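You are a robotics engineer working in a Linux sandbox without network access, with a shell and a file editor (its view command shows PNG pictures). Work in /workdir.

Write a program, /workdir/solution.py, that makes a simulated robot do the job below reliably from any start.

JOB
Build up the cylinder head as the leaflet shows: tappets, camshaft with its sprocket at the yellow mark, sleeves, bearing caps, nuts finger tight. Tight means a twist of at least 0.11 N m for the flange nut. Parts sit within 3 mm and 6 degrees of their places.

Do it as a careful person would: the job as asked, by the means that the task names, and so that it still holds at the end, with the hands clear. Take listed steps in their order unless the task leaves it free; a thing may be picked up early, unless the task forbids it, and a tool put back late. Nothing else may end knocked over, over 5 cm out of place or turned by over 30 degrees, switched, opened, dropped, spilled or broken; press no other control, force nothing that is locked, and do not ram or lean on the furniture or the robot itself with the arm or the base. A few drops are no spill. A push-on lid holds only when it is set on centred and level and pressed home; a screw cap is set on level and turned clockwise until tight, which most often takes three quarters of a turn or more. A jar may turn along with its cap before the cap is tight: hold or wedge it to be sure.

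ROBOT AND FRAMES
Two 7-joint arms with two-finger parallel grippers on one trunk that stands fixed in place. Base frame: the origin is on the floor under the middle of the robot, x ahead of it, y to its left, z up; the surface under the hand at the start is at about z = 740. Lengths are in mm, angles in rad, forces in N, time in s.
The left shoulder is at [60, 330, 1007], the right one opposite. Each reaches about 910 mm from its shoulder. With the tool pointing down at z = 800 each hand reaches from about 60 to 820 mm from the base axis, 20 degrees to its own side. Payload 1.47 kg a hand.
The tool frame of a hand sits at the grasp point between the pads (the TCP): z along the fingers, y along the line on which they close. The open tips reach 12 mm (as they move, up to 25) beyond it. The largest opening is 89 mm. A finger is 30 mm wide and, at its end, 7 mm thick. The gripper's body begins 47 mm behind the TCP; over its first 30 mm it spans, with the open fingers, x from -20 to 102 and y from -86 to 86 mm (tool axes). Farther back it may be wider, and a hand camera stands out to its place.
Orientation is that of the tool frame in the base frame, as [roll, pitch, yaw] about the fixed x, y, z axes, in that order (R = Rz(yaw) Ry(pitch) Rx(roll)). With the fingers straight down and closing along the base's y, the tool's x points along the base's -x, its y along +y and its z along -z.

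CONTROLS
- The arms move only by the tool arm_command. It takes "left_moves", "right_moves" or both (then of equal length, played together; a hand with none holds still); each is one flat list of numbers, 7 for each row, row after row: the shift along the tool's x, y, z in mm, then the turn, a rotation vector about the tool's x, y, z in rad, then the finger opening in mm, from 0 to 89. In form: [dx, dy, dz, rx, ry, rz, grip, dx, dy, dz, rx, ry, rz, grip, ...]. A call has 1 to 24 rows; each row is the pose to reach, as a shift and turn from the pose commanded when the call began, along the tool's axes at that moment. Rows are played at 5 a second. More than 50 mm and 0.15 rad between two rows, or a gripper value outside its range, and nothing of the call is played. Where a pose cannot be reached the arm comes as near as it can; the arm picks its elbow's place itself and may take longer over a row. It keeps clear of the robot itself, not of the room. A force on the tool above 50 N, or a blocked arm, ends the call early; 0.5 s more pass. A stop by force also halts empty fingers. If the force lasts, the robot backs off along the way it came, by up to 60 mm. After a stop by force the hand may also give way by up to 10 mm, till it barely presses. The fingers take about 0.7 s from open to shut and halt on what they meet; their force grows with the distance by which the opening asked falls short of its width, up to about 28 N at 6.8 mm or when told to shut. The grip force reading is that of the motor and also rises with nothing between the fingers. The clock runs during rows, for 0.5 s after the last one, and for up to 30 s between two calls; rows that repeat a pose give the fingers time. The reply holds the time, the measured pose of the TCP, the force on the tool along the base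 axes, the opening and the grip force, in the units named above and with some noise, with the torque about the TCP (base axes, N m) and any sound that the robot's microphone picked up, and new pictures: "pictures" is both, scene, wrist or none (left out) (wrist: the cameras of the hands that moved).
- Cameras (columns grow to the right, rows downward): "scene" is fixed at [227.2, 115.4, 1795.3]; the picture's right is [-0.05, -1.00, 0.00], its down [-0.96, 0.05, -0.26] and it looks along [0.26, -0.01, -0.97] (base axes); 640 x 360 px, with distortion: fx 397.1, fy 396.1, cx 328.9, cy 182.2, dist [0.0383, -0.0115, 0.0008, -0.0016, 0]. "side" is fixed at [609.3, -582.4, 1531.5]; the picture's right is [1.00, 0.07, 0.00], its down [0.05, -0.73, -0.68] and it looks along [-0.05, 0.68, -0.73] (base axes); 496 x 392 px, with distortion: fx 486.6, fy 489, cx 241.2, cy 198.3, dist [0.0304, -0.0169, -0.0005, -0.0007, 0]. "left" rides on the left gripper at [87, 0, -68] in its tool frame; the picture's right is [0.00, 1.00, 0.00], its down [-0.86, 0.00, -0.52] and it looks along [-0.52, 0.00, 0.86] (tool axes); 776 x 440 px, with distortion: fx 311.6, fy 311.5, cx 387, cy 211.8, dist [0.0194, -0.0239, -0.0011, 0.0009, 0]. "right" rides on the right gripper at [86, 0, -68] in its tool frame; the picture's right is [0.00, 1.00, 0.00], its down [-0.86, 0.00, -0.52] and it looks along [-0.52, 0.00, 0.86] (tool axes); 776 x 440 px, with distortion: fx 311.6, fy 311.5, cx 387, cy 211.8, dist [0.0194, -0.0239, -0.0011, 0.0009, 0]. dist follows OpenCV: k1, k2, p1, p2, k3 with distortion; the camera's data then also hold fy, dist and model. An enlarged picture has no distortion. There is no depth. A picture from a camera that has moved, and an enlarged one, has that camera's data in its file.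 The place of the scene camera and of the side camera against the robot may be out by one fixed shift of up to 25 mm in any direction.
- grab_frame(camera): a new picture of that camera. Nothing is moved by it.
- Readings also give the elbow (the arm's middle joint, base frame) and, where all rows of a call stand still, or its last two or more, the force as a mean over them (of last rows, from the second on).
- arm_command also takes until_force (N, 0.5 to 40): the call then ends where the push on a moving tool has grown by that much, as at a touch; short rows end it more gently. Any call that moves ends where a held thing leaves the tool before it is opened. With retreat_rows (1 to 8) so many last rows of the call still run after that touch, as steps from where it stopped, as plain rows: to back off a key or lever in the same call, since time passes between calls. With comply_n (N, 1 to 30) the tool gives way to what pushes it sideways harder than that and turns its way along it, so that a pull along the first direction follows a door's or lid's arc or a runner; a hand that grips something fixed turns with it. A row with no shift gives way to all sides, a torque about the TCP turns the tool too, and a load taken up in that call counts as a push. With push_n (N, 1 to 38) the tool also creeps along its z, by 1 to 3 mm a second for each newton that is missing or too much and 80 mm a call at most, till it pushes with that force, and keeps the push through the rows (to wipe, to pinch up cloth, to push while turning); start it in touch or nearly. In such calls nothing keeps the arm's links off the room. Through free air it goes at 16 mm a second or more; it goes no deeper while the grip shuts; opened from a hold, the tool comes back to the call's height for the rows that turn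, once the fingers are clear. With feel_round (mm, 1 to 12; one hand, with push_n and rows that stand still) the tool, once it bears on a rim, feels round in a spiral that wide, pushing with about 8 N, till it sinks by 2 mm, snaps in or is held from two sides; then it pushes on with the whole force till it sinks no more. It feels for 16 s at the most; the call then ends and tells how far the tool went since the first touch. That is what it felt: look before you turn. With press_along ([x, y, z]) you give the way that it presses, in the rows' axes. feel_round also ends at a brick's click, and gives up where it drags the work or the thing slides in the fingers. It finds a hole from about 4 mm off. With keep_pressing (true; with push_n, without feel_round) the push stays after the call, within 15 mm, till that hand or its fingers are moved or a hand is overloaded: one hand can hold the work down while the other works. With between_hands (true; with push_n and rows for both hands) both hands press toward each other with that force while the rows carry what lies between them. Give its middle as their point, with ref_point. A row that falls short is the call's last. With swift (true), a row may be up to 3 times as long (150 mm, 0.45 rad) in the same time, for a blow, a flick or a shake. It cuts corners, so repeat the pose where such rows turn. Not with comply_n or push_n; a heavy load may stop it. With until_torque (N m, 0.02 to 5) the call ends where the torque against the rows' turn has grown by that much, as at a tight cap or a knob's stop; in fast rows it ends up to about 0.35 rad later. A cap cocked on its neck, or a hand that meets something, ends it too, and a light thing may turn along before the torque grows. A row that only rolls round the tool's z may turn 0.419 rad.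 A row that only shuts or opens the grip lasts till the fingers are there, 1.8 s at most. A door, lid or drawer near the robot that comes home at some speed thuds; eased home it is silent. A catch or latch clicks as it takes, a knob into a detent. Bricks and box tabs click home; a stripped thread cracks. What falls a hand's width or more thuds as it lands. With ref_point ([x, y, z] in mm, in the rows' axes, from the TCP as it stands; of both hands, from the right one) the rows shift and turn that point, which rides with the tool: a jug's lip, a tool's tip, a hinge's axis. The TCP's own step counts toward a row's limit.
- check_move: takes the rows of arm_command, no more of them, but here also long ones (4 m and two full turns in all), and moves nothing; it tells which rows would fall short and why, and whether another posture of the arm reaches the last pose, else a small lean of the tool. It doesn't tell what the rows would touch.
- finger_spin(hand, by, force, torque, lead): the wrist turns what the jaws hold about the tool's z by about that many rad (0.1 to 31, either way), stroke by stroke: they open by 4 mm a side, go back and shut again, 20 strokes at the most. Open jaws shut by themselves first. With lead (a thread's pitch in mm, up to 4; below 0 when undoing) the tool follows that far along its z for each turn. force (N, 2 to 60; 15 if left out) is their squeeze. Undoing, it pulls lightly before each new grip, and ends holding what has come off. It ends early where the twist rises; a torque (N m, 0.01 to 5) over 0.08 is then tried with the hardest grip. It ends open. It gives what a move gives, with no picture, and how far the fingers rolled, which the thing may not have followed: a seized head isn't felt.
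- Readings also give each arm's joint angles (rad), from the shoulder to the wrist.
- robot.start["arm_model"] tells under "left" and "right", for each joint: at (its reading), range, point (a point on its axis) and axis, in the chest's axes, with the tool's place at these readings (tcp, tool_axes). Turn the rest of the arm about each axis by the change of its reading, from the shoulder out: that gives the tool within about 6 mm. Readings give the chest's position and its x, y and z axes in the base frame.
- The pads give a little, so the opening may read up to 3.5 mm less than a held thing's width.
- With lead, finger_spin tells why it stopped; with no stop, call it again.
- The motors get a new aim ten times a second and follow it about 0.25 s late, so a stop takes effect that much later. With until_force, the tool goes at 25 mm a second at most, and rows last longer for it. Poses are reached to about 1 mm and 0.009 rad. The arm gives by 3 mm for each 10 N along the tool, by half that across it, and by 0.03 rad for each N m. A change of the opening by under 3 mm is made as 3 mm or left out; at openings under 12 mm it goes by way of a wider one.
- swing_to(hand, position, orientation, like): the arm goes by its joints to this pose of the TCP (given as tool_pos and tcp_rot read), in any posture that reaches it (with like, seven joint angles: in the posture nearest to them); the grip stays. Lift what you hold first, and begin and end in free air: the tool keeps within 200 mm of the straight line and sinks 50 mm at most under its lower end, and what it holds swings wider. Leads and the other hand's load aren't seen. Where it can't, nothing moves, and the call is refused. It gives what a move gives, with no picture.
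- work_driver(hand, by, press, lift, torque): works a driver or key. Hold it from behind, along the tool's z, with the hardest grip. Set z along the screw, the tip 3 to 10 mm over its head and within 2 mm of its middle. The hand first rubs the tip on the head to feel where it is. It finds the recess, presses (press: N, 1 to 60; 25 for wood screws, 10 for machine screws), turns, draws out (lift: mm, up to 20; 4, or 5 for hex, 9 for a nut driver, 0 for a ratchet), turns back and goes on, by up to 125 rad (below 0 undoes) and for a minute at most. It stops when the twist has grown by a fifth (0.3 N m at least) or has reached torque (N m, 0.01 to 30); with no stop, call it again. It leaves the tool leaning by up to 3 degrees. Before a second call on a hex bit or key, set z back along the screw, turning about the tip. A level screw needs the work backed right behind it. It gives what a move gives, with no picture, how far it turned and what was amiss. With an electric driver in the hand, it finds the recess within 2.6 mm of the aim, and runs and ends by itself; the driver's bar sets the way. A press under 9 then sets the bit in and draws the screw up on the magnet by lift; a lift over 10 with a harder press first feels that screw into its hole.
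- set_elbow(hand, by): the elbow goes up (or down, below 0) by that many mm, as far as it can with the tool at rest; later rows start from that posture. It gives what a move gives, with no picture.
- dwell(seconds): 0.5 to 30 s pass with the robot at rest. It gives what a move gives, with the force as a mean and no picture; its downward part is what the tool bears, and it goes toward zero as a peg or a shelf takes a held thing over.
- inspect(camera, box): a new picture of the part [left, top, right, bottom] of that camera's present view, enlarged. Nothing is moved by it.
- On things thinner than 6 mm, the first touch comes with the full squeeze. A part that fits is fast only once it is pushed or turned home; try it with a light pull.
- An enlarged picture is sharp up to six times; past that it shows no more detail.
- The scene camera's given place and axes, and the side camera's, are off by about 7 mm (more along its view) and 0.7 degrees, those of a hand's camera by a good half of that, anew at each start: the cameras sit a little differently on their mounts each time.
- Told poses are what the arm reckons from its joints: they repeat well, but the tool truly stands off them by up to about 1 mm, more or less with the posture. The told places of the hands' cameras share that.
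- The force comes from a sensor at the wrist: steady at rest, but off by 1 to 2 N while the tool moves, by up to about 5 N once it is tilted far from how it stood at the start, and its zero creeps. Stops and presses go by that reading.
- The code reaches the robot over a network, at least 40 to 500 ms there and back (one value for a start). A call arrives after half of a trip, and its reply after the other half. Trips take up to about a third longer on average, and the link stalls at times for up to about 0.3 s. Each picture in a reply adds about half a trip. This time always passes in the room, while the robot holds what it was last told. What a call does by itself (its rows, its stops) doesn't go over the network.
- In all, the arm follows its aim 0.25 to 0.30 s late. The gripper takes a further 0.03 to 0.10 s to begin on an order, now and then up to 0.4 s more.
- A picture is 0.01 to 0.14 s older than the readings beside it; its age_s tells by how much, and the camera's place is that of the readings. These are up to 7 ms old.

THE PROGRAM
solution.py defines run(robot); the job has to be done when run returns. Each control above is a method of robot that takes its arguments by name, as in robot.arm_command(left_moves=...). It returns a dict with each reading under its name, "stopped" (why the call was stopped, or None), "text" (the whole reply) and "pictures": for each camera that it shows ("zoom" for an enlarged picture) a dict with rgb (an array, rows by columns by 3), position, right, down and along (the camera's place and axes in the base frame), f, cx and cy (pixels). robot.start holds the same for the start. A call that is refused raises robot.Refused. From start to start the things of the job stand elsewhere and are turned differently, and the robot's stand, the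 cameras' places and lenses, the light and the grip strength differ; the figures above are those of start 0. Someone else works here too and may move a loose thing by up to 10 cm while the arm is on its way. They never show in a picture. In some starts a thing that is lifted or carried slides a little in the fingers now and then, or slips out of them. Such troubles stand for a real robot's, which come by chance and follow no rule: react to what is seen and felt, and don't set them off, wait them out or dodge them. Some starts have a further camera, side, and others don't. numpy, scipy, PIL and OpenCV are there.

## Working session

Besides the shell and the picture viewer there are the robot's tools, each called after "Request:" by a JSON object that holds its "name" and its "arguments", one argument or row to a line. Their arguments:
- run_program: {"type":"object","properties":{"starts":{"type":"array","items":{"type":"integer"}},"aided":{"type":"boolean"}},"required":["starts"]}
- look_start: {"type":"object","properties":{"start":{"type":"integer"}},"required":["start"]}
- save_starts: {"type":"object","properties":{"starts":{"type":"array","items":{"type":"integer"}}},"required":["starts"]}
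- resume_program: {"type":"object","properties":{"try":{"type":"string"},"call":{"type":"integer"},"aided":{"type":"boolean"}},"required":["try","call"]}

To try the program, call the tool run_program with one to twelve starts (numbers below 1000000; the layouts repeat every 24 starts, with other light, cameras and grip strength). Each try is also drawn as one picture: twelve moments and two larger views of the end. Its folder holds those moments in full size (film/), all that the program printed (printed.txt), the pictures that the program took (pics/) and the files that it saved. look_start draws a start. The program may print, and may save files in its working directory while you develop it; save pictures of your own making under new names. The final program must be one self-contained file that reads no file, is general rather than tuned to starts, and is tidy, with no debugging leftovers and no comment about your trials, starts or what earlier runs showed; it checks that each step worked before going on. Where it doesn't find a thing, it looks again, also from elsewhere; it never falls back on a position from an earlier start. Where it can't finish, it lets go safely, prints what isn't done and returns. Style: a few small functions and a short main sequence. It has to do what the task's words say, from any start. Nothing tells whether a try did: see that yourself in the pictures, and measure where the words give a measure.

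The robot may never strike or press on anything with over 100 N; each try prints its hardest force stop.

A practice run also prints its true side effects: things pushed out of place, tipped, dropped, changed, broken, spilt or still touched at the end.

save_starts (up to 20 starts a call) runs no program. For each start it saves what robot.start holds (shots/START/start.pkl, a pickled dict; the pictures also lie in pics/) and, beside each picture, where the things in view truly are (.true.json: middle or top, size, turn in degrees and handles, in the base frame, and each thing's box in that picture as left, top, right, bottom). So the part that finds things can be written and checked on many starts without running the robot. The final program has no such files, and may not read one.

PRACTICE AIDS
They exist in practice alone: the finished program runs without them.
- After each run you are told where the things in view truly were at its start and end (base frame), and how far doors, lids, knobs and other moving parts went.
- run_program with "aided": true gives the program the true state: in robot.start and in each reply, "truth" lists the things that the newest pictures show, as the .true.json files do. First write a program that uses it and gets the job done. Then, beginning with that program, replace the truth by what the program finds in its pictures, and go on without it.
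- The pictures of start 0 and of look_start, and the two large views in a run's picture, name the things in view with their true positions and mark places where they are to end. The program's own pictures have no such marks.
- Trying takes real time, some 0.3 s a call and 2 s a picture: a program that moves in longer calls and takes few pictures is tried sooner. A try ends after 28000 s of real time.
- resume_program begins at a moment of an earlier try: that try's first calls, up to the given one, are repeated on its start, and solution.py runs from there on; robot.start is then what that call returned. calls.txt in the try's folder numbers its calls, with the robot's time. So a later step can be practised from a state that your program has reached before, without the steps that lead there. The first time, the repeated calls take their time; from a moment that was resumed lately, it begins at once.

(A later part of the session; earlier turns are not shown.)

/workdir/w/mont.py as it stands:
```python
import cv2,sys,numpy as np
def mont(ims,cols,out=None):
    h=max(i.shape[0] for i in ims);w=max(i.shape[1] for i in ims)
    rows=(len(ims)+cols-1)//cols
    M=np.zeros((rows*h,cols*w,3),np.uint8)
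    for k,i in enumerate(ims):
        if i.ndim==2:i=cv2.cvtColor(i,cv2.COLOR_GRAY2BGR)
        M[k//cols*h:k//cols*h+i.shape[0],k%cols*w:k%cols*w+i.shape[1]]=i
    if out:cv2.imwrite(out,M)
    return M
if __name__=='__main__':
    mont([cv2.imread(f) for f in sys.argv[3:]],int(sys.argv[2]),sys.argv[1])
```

View /workdir/w/a.png

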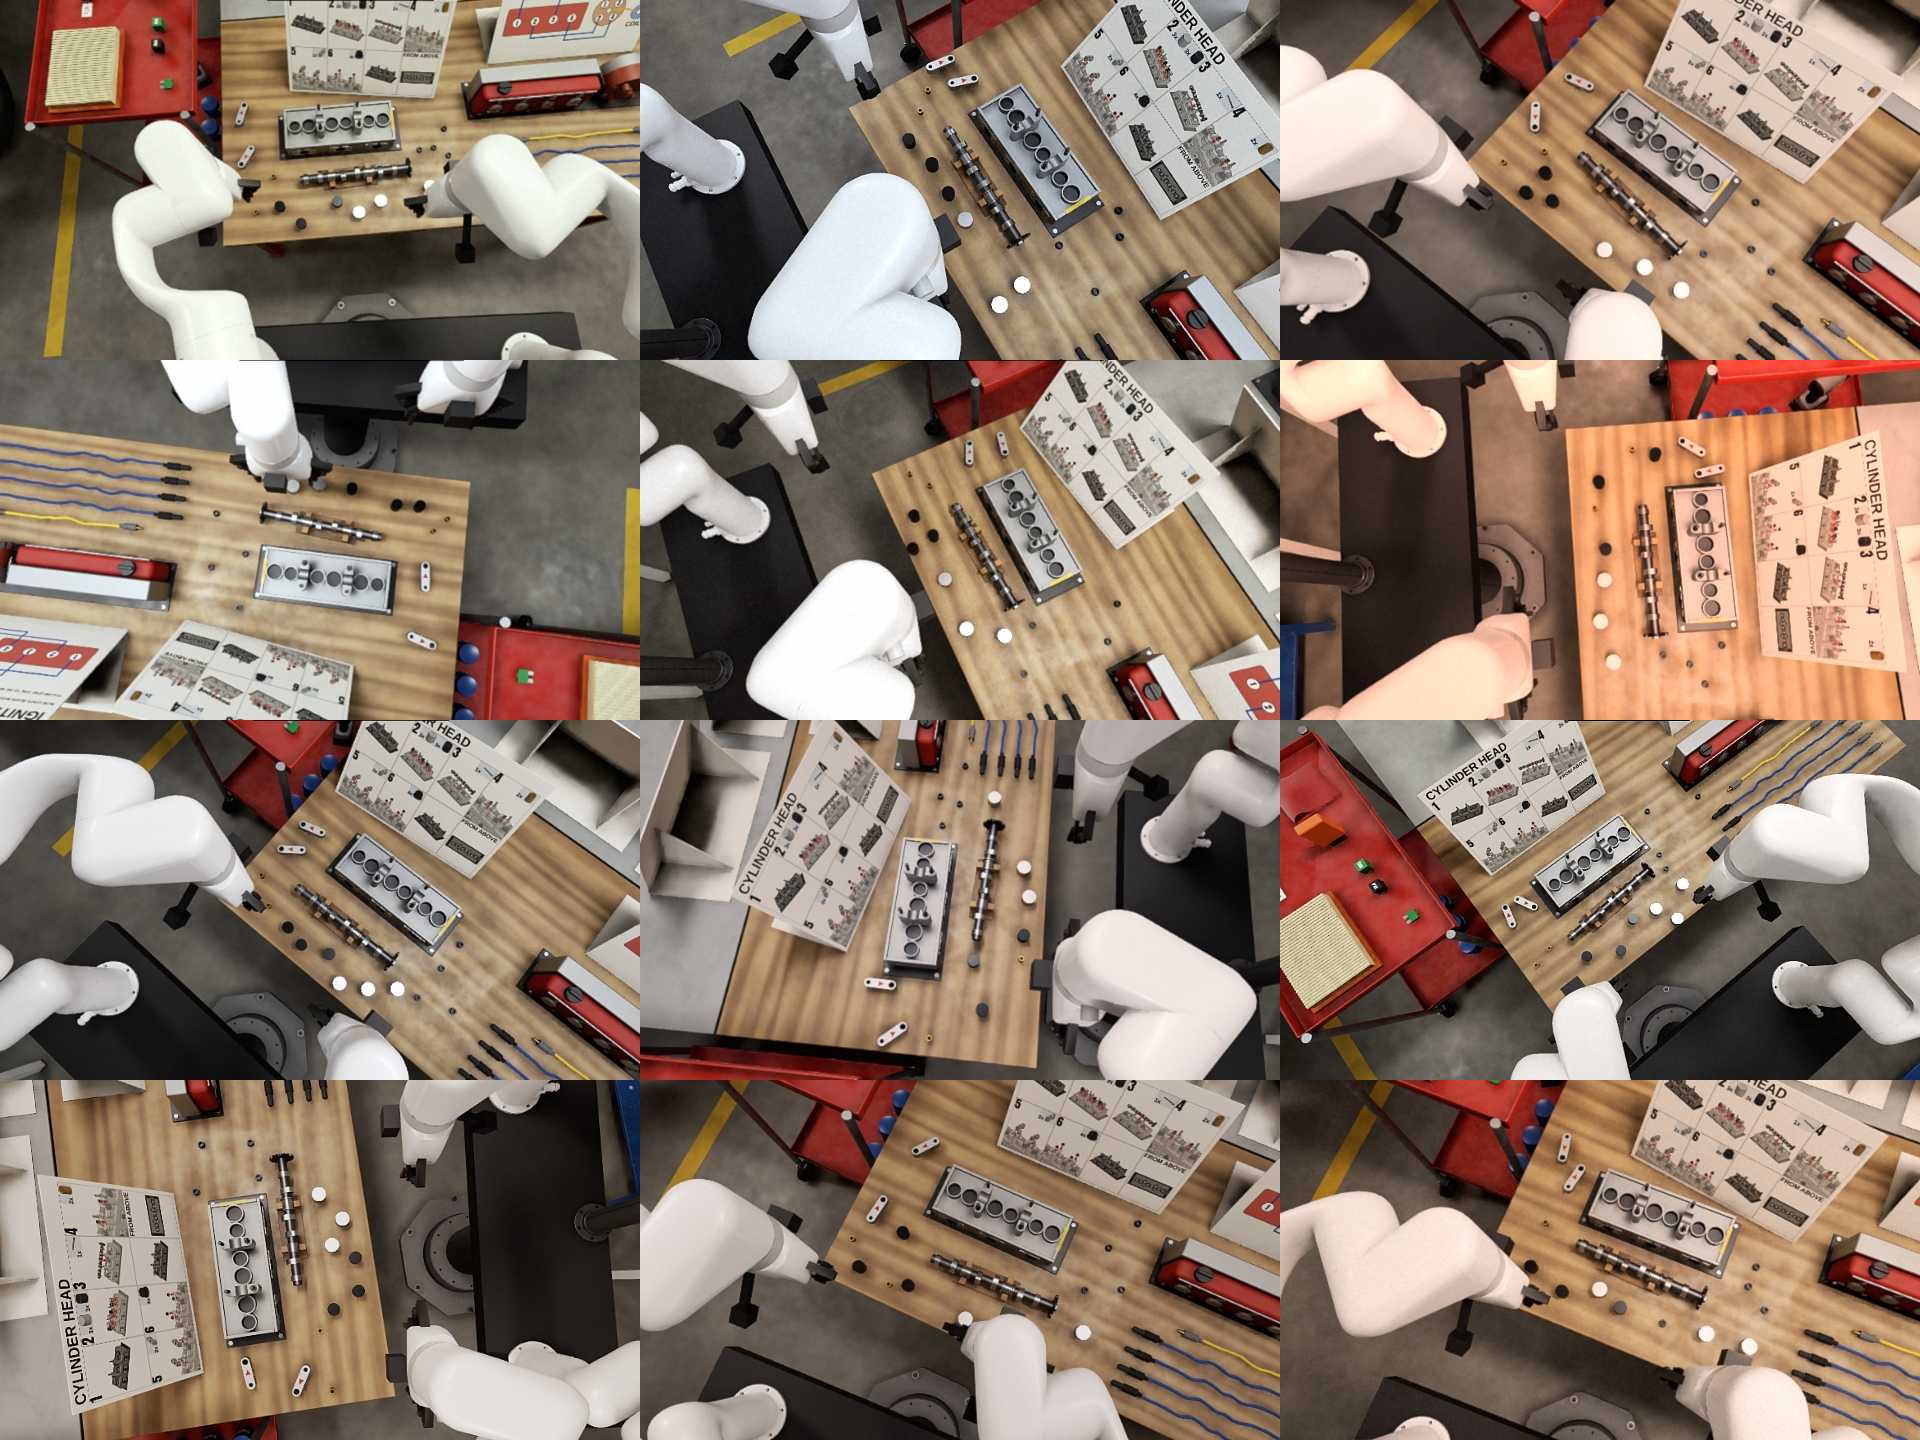

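View /workdir/w/b.png

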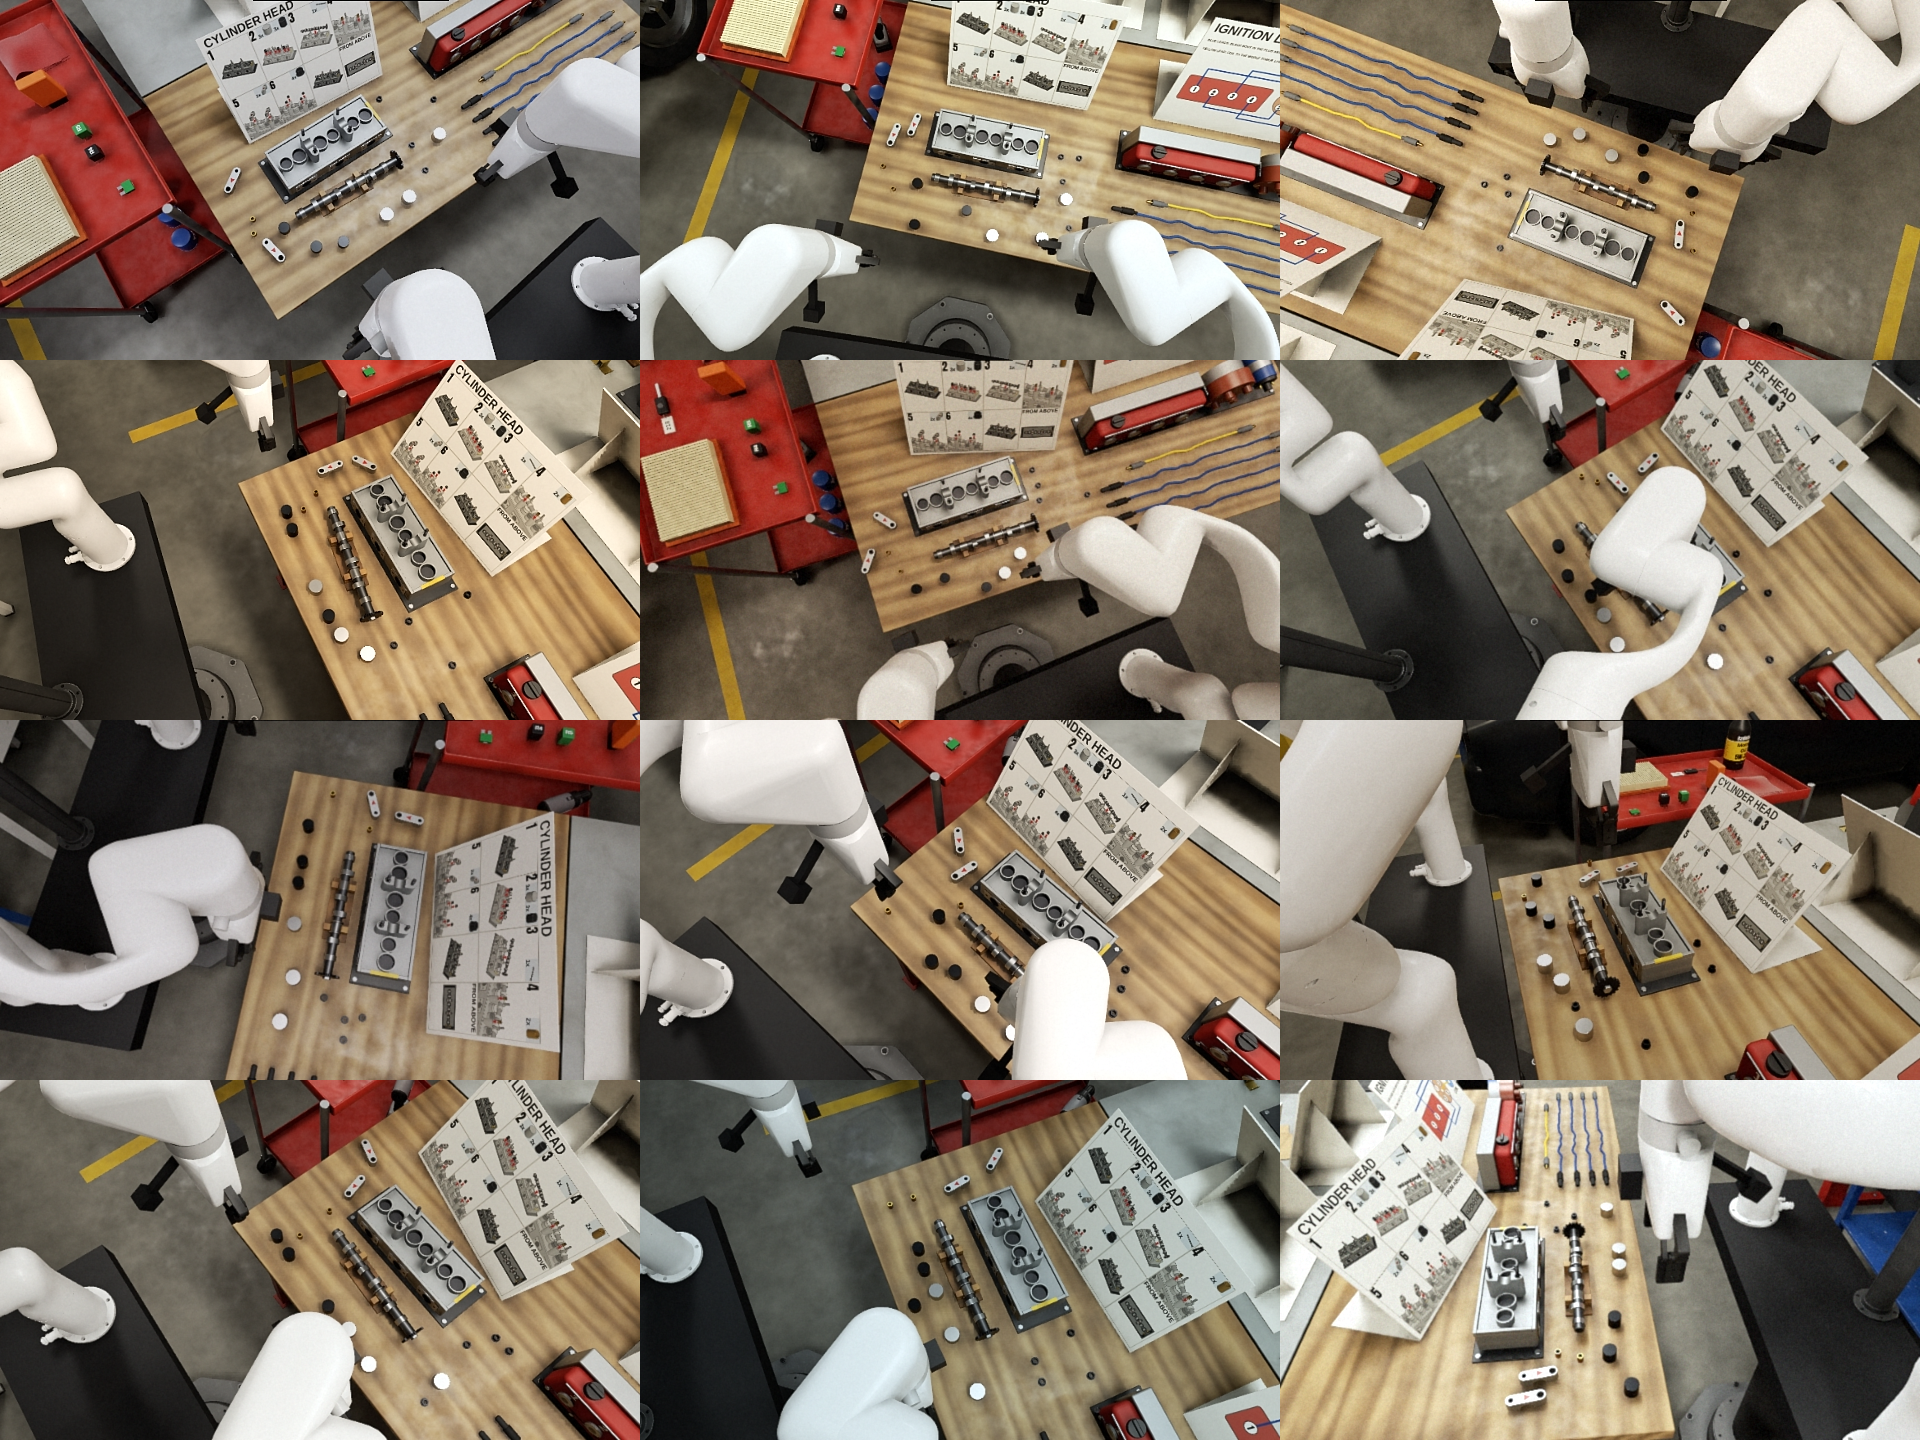

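```bash
cd /workdir; cat > w/lib0.py <<'E'
import numpy as np, cv2, pickle
from scipy.spatial.transform import Rotation as Rot
DOWN=np.diag([-1.,1,-1])
def Rz(a): return Rot.from_euler('z',a).as_matrix()
def Ry(a): return Rot.from_euler('y',a).as_matrix()
def Rx(a): return Rot.from_euler('x',a).as_matrix()
class Arm:
    def __init__(s,robot,side):
        s.robot=robot;s.side=side;s.r=robot.start
        s.p,s.R=s.meas();s.grip=s.r[side+'_finger_gap']
    def meas(s):
        return np.array(s.r[s.side+'_tool_pos']),Rot.from_euler('xyz',s.r[s.side+'_tcp_rot']).as_matrix()
    def go(s,p=None,R=None,grip=None,step=45,hold=0,**kw):
        p=s.p if p is None else np.array(p,float);R=s.R if R is None else R
        if grip is not None:s.grip=grip
        d=s.R.T@(p-s.p);w=Rot.from_matrix(s.R.T@R).as_rotvec()
        n=int(max(1,np.ceil(np.linalg.norm(d)/step),np.ceil(np.linalg.norm(w)/.14)))
        if n+hold>24:
            s.go(s.p+(p-s.p)/2,s.R@Rot.from_rotvec(w/2).as_matrix(),step=step,**kw)
            if s.r['stopped']:return s.r
            return s.go(p,R,step=step,hold=hold,**kw)
        rows=[]
        for k in list(range(1,n+1))+[n]*hold: rows+=[*(d*k/n),*(w*k/n),s.grip]
        s.r=s.robot.arm_command(**{s.side+'_moves':[float(x) for x in rows]},**kw)
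        if s.r['stopped']: s.p,s.R=s.meas();print('stopped',s.r['stopped'])
        else: s.p,s.R=p,R
        return s.r
E
cat w/lib0.py > solution.py; cat >> solution.py <<'E'
def run(robot):
    L=Arm(robot,'left');R=Arm(robot,'right')
    print(robot.start.get('truth'))
    out={}
    def snap(n,cam,box=None):
        r=robot.grab_frame(camera=cam) if box is None else robot.inspect(camera=cam,box=box)
        print(n,r['text']);out[n]=r
        for k,p in r['pictures'].items(): cv2.imwrite(n+'.png',p['rgb'][:,:,::-1])
    L.go([350,450,1100])
    R.go([620,60,1080],DOWN@Ry(0.5).T if 0 else Ry(-0.5)@DOWN)
    print(R.r['text'])
    snap('leaf','right')
    snap('leafz1','right',[200,100,400,260])
    snap('leafz2','right',[380,100,580,260])
    snap('leafz3','right',[200,220,400,380])
    snap('leafz4','right',[380,220,580,380])
    R.go([660,60,1000],DOWN)
    snap('head','right')
    snap('headz','right',[250,60,530,260])
    pickle.dump(out,open('out.pkl','wb'))
E
```

```text
(no output)
```

Request:
{"name": "run_program", "arguments": {
  "starts": [0],
  "aided": true
}}

```text
start 0: the program ran to its end; ended at 7 s after 10 calls; force stops 0; side effects: none; picture: runs/003_start0/film.png
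truly, at the start (base frame, mm): small tappet middle [468.0, 260.0, 754.0], turned 34.0 degrees; large tappet middle [439.0, 50.0, 754.0], turned 5.0 degrees; large tappet middle [467.0, -10.0, 754.0], turned -71.0 degrees; small tappet middle [419.0, 204.0, 754.0], turned -128.0 degrees; small tappet middle [472.0, 105.0, 754.0], turned -176.0 degrees; large tappet middle [500.0, -145.0, 754.0], turned -95.0 degrees; camshaft middle [544.0, 51.0, 774.0], turned -87.0 degrees; dowel sleeve middle [457.0, 325.0, 748.0], turned -48.0 degrees; bearing cap middle [615.0, 351.0, 750.0], turned -121.0 degrees; dowel sleeve middle [555.0, 277.0, 748.0], turned 46.0 degrees; bearing cap middle [747.0, 364.0, 750.0], turned 74.0 degrees; flange nut middle [615.0, -173.0, 746.0], turned 3.0 degrees; flange nut middle [611.0, -133.0, 746.0], turned -50.0 degrees; flange nut middle [670.0, -209.0, 746.0], turned -29.0 degrees; flange nut middle [590.0, -211.0, 746.0], turned 65.0 degrees; camshaft rest middle [542.0, 67.0, 757.0], turned -87.0 degrees
truly, at the end (base frame, mm): small tappet middle [468.0, 260.0, 754.0], turned 34.0 degrees; large tappet middle [439.0, 50.0, 754.0], turned 5.0 degrees; large tappet middle [467.0, -10.0, 754.0], turned -71.0 degrees; small tappet middle [419.0, 204.0, 754.0], turned -128.0 degrees; small tappet middle [472.0, 105.0, 754.0], turned -176.0 degrees; large tappet middle [500.0, -145.0, 754.0], turned -95.0 degrees; camshaft middle [544.0, 51.0, 774.0], turned -87.0 degrees; dowel sleeve middle [457.0, 325.0, 748.0], turned -48.0 degrees; bearing cap middle [615.0, 351.0, 750.0], turned -121.0 degrees; dowel sleeve middle [555.0, 277.0, 748.0], turned 46.0 degrees; bearing cap middle [747.0, 364.0, 750.0], turned 74.0 degrees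; flange nut middle [615.0, -173.0, 746.0], turned 3.0 degrees; flange nut middle [611.0, -133.0, 746.0], turned -50.0 degrees; flange nut middle [670.0, -209.0, 746.0], turned -29.0 degrees; flange nut middle [590.0, -211.0, 746.0], turned 65.0 degrees; camshaft rest middle [542.0, 67.0, 757.0], turned -87.0 degrees
top_z': [740.0, 768.0]}, {'name': 'camshaft', 'centre': [544.0, 51.0, 774.0], 'size': [302.0, 54.0, 54.0], 'yaw': -87.0, 'tilt': 4, 'foot_top_z': [745.0, 803.0]}, {'name': 'dowel sleeve', 'centre': [457.0, 325.0, 748.0], 'size': [12.0, 12.0, 16.0], 'yaw': -48.0, 'tilt': 0, 'foot_top_z': [740.0, 756.0]}, {'name': 'bearing cap', 'centre': [615.0, 351.0, 750.0], 'size': [20.0, 72.0, 21.0], 'yaw': -121.0, 'tilt': 0, 'foot_top_z': [740.0, 761.0]}, {'name': 'dowel sleeve', 'centre': [555.0, 277.0, 748.0], 'size': [12.0, 12.0, 16.0], 'yaw': 46.0, 'tilt': 0, 'foot_top_z': [740.0, 756.0]}, {'name': 'bearing cap', 'centre': [747.0, 364.0, 750.0], 'size': [20.0, 72.0, 21.0], 'yaw': 74.0, 'tilt': 0, 'foot_top_z': [740.0, 761.0]}, {'name': 'flange nut', 'centre': [615.0, -173.0, 746.0], 'size': [18.0, 18.0, 12.0], 'yaw': 3.0, 'tilt': 0, 'foot_top_z': [740.0, 751.0]}, {'name': 'flange nut', 'centre': [611.0, -133.0, 746.0], 'size': [18.0, 18.0, 12.0], 'yaw': -50.0, 'tilt': 0, 'foot_top_z': [740.0, 751.0]}, {'name': 'flange nut', 'centre': [670.0, -209.0, 746.0], 'size': [18.0, 18.0, 12.0], 'yaw': -29.0, 'tilt': 0, 'foot_top_z': [740.0, 751.0]}, {'name': 'flange nut', 'centre': [590.0, -211.0, 746.0], 'size': [18.0, 18.0, 12.0], 'yaw': 65.0, 'tilt': 0, 'foot_top_z': [740.0, 751.0]}, {'name': 'camshaft rest', 'centre': [542.0, 67.0, 757.0], 'size': [150.0, 56.0, 34.0], 'yaw': -87.0, 'tilt': 0, 'foot_top_z': [740.0, 774.0]}]
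time_s: 3.6
left_tool_pos: [349.6, 450.1, 1099.4]
left_tcp_rot: [-3.141, 0.0, 3.141]
left_wrist_force: [-0.2, -0.2, -0.5]
left_torque: [0.02, -0.03, -0.01]
left_finger_gap: 88.8
left_finger_force: 0.2
left_joint angles: [-0.937, -0.606, 0.374, 2.159, 0.209, 1.557, 2.513]
left_elbow: [1.0, 217.0, 1275.8]
right_tool_pos: [620.4, 60.9, 1079.4]
right_tcp_rot: [-3.138, 0.499, -3.138]
right_wrist_force: [0.1, 0.4, -0.6]
right_torque: [-0.03, -0.03, -0.02]
right_finger_gap: 88.8
right_finger_force: 0.0
right_joint angles: [0.775, 0.428, -0.101, 1.312, -0.318, 1.031, -2.339]
right_elbow: [183.9, -214.9, 1252.1]
right joints allow a turn about the tool's z of: [5.934, -0.698]
chest position: [0.1, 0.1, 1006.9]
chest axes: [[1.0, 0.0, 0.0], [0.0, 1.0, -0.0001], [0.0, 0.0001, 1.0]]
leaf taken
leafz1 2.77 times; it has an f, cx and cy of its own
leafz2 2.77 times; it has an f, cx and cy of its own
leafz3 2.76 times; it has an f, cx and cy of its own
leafz4 2.77 times; it has an f, cx and cy of its own
head taken
headz 2.22 times; it has an f, cx and cy of its own
```

```bash
cd /workdir; ls -R runs; cat runs/003_start0/calls.txt
```

```text
runs:
003_start0

runs/003_start0:
calls.txt
film
film.png
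head.png
headz.png
leaf.png
leafz1.png
leafz2.png
leafz3.png
leafz4.png
out.pkl
pics
printed.txt
solution.py

runs/003_start0/film:
00_0s.png
01_0s.png
02_0s.png
03_7s.png
04_7s.png
05_7s.png
06_7s.png
07_7s.png
08_7s.png
09_7s.png
10_7s.png
11_7s.png

runs/003_start0/pics:
000_left.json
000_left.png
000_right.json
000_right.png
000_scene.json
000_scene.png
000_side.json
000_side.png
003_right.json
003_right.png
004_zoom.json
004_zoom.png
005_zoom.json
005_zoom.png
006_zoom.json
006_zoom.png
007_zoom.json
007_zoom.png
010_right.json
010_right.png
011_zoom.json
011_zoom.png
1 1.5 s arm_command
2 3.6 s arm_command
3 3.7 s grab_frame
4 3.9 s inspect
5 4.0 s inspect
6 4.1 s inspect
7 4.4 s inspect
8 6.5 s arm_command
9 6.8 s grab_frame
10 6.9 s inspect
```

View /workdir/runs/003_start0/film.png

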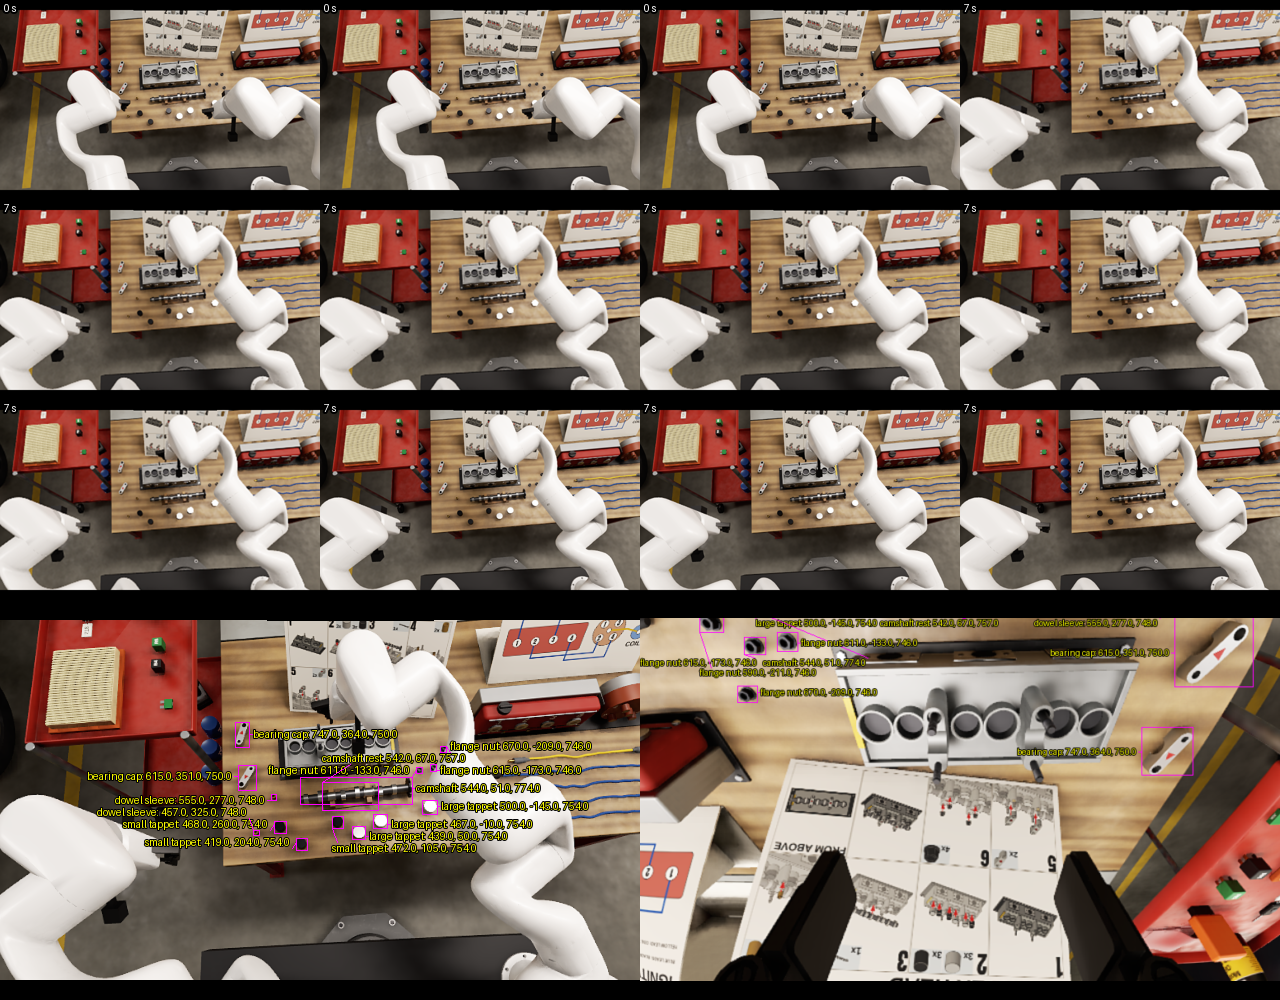

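```bash
cd /workdir; python3 - <<'E'
import cv2,sys
sys.path.insert(0,'w')
from mont import mont
d='runs/003_start0/'
ims=[cv2.rotate(cv2.imread(d+n+'.png'),cv2.ROTATE_180) for n in['leafz4','leafz3','leafz2','leafz1','leaf','headz']]
mont(ims,2,'w/a.png')
E
```

```text
(no output)
```

View /workdir/w/a.png

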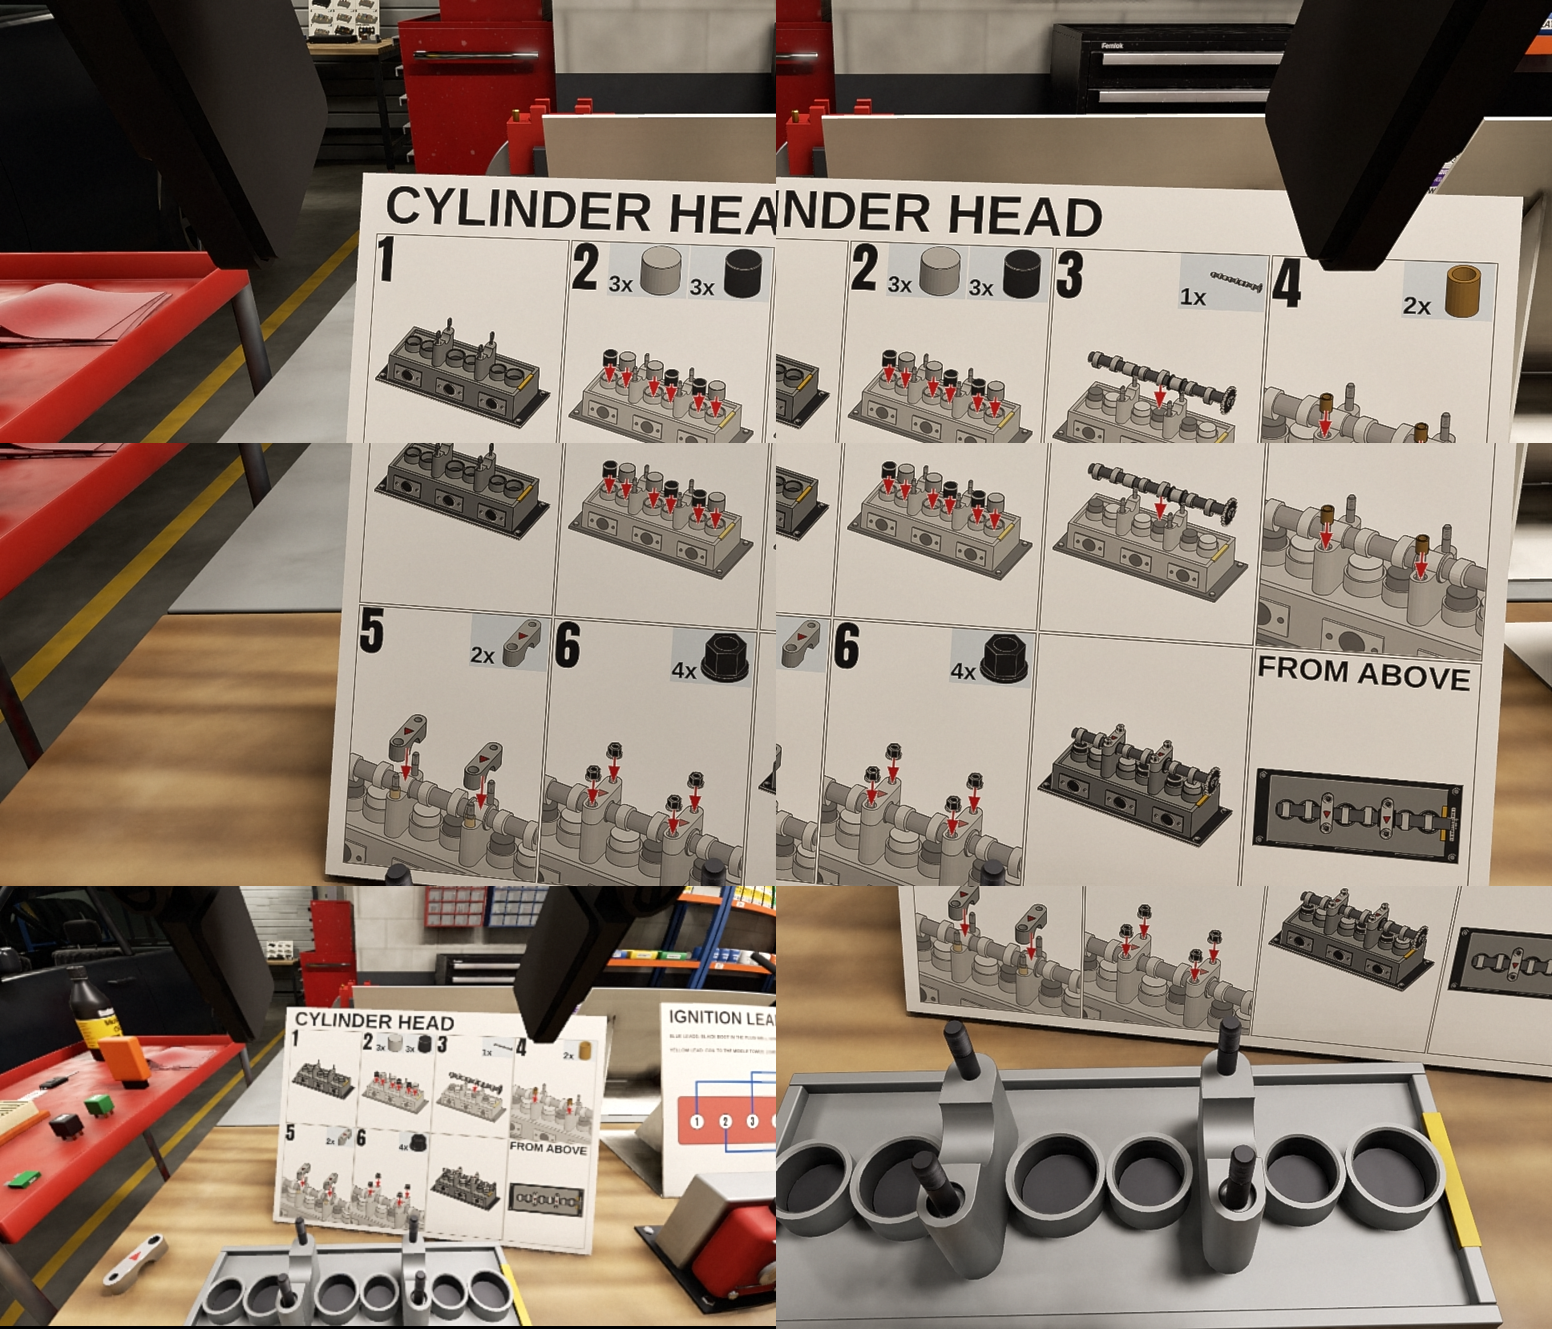

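```bash
cd /workdir; cat >> w/lib0.py <<'E'
def project(pic,P):
    P=np.atleast_2d(np.asarray(P,float))-pic['position']
    x=P@pic['right']/(P@pic['along']);y=P@pic['down']/(P@pic['along'])
    d=pic.get('dist')
    if d is not None:
        k1,k2,p1,p2,k3=d;r2=x*x+y*y;g=1+k1*r2+k2*r2*r2+k3*r2**3
        x,y=x*g+2*p1*x*y+p2*(r2+2*x*x),y*g+p1*(r2+2*y*y)+2*p2*x*y
    return np.stack([pic['f']*x+pic['cx'],pic.get('fy',pic['f'])*y+pic['cy']],1)
E
cat w/lib0.py > solution.py; cat >> solution.py <<'E'
def run(robot):
    L=Arm(robot,'left');R=Arm(robot,'right')
    T=robot.start.get('truth')
    out={}
    def snap(n,A,P=None,w=130):
        cam=A.side
        if P is None: r=robot.grab_frame(camera=cam);out[cam]=r['pictures'][cam]
        else:
            u,v=project(out[cam],P)[0];h=w*440/776
            r=robot.inspect(camera=cam,box=[float(x) for x in [u-w/2,v-h/2,u+w/2,v+h/2]])
        print(n,r['text'])
        for k,p in r['pictures'].items(): cv2.imwrite(n+'.png',p['rgb'][:,:,::-1]);out[n]=p
    def view(A,P,dist,pitch,yaw=0):
        # camera looks at P, pitch from vertical
        Rm=Rz(yaw)@Ry(np.arcsin(.516)-pitch)@DOWN
        al=Rm@np.array([-.516,0,.857]);c=np.array(P)-al*dist
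        A.go(c-Rm@np.array([86.5,0,-68]),Rm)
        print(A.r[A.side+'_tool_pos'],A.p)
    L.go([350,450,1100])
    R.go([620,60,1080],Ry(-0.5)@DOWN)
    snap('leaf',R)
    k=0
    for v0 in (105,160,215,255):
      for u0 in (185,280,375):
        r=robot.inspect(camera='right',box=[u0,v0-15,u0+130,v0+59]);cv2.imwrite('lf%02d.png'%k,r['pictures']['zoom']['rgb'][::-1,::-1,::-1]);k+=1
    view(R,[665,65,810],300,0.0);snap('head_top',R);snap('head_topz',R,[665,65,810],400)
    for i,y in enumerate([-30,30,100,160]):snap('head_topz%d'%i,R,[665,y,810],150)
    view(R,[665,65,810],330,0.9);snap('head_side',R);snap('head_sidez',R,[665,65,810],400)
    for i,y in enumerate([-30,30,100,160]):snap('head_sidez%d'%i,R,[665,y,810],150)
    view(R,[544,51,774],300,0.0);snap('cam_top',R);snap('cam_topz',R,[544,51,774],400)
    view(R,[544,51,774],300,0.9);snap('cam_side',R);snap('cam_sidez',R,[544,51,774],400)
    view(R,[611,-150,746],220,0.7);snap('nut',R);snap('nutz',R,[611,-150,746]);snap('tapz',R,[500,-145,754])
    R.go([400,-300,1050],DOWN)
    view(L,[615,351,750],220,0.7);snap('cap',L);snap('capz',L,[615,351,750],160);snap('slz',L,[555,277,748])
    view(L,[615,351,750],220,0.0);snap('cap2',L);snap('capz2',L,[615,351,750],200);snap('slz2',L,[555,277,748])
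    pickle.dump(out,open('out.pkl','wb'))
E
```

```text
(no output)
```

Request:
{"name": "run_program", "arguments": {
  "starts": [0]
}}

```text
start 0: the program crashed; ended at 7 s after 18 calls; force stops 0; side effects: none; picture: runs/004_start0/film.png
truly, at the start (base frame, mm): small tappet middle [468.0, 260.0, 754.0], turned 34.0 degrees; large tappet middle [439.0, 50.0, 754.0], turned 5.0 degrees; large tappet middle [467.0, -10.0, 754.0], turned -71.0 degrees; small tappet middle [419.0, 204.0, 754.0], turned -128.0 degrees; small tappet middle [472.0, 105.0, 754.0], turned -176.0 degrees; large tappet middle [500.0, -145.0, 754.0], turned -95.0 degrees; camshaft middle [544.0, 51.0, 774.0], turned -87.0 degrees; dowel sleeve middle [457.0, 325.0, 748.0], turned -48.0 degrees; bearing cap middle [615.0, 351.0, 750.0], turned -121.0 degrees; dowel sleeve middle [555.0, 277.0, 748.0], turned 46.0 degrees; bearing cap middle [747.0, 364.0, 750.0], turned 74.0 degrees; flange nut middle [615.0, -173.0, 746.0], turned 3.0 degrees; flange nut middle [611.0, -133.0, 746.0], turned -50.0 degrees; flange nut middle [670.0, -209.0, 746.0], turned -29.0 degrees; flange nut middle [590.0, -211.0, 746.0], turned 65.0 degrees; camshaft rest middle [542.0, 67.0, 757.0], turned -87.0 degrees
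truly, at the end (base frame, mm): small tappet middle [468.0, 260.0, 754.0], turned 34.0 degrees; large tappet middle [439.0, 50.0, 754.0], turned 5.0 degrees; large tappet middle [467.0, -10.0, 754.0], turned -71.0 degrees; small tappet middle [419.0, 204.0, 754.0], turned -128.0 degrees; small tappet middle [472.0, 105.0, 754.0], turned -176.0 degrees; large tappet middle [500.0, -145.0, 754.0], turned -95.0 degrees; camshaft middle [544.0, 51.0, 774.0], turned -87.0 degrees; dowel sleeve middle [457.0, 325.0, 748.0], turned -48.0 degrees; bearing cap middle [615.0, 351.0, 750.0], turned -121.0 degrees; dowel sleeve middle [555.0, 277.0, 748.0], turned 46.0 degrees; bearing cap middle [747.0, 364.0, 750.0], turned 74.0 degrees; flange nut middle [615.0, -173.0, 746.0], turned 3.0 degrees; flange nut middle [611.0, -133.0, 746.0], turned -50.0 degrees; flange nut middle [670.0, -209.0, 746.0], turned -29.0 degrees; flange nut middle [590.0, -211.0, 746.0], turned 65.0 degrees; camshaft rest middle [542.0, 67.0, 757.0], turned -87.0 degrees
leaf taken
[643.0, 61.5, 1059.0] [ 704.0705998    65.         1007.22370099]
head_top taken
Traceback (most recent call last):
  File "solution.py", line 61, in run
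    view(R,[665,65,810],300,0.0);snap('head_top',R);snap('head_topz',R,[665,65,810],400)
                                                    ~~~~^^^^^^^^^^^^^^^^^^^^^^^^^^^^^^^^
  File "solution.py", line 45, in snap
    r=robot.inspect(camera=cam,box=[float(x) for x in [u-w/2,v-h/2,u+w/2,v+h/2]])
Refused: -23.31247869627751 is not a number from 0 to 440
```

```bash
cd /workdir; ls runs/004_start0; python3 w/mont.py w/a.png 3 runs/004_start0/lf{11,10,09,08,07,06,05,04,03,02,01,00}.png
```

```text
calls.txt
film
film.png
head_top.png
leaf.png
lf00.png
lf01.png
lf02.png
lf03.png
lf04.png
lf05.png
lf06.png
lf07.png
lf08.png
lf09.png
lf10.png
lf11.png
pics
printed.txt
solution.py
```

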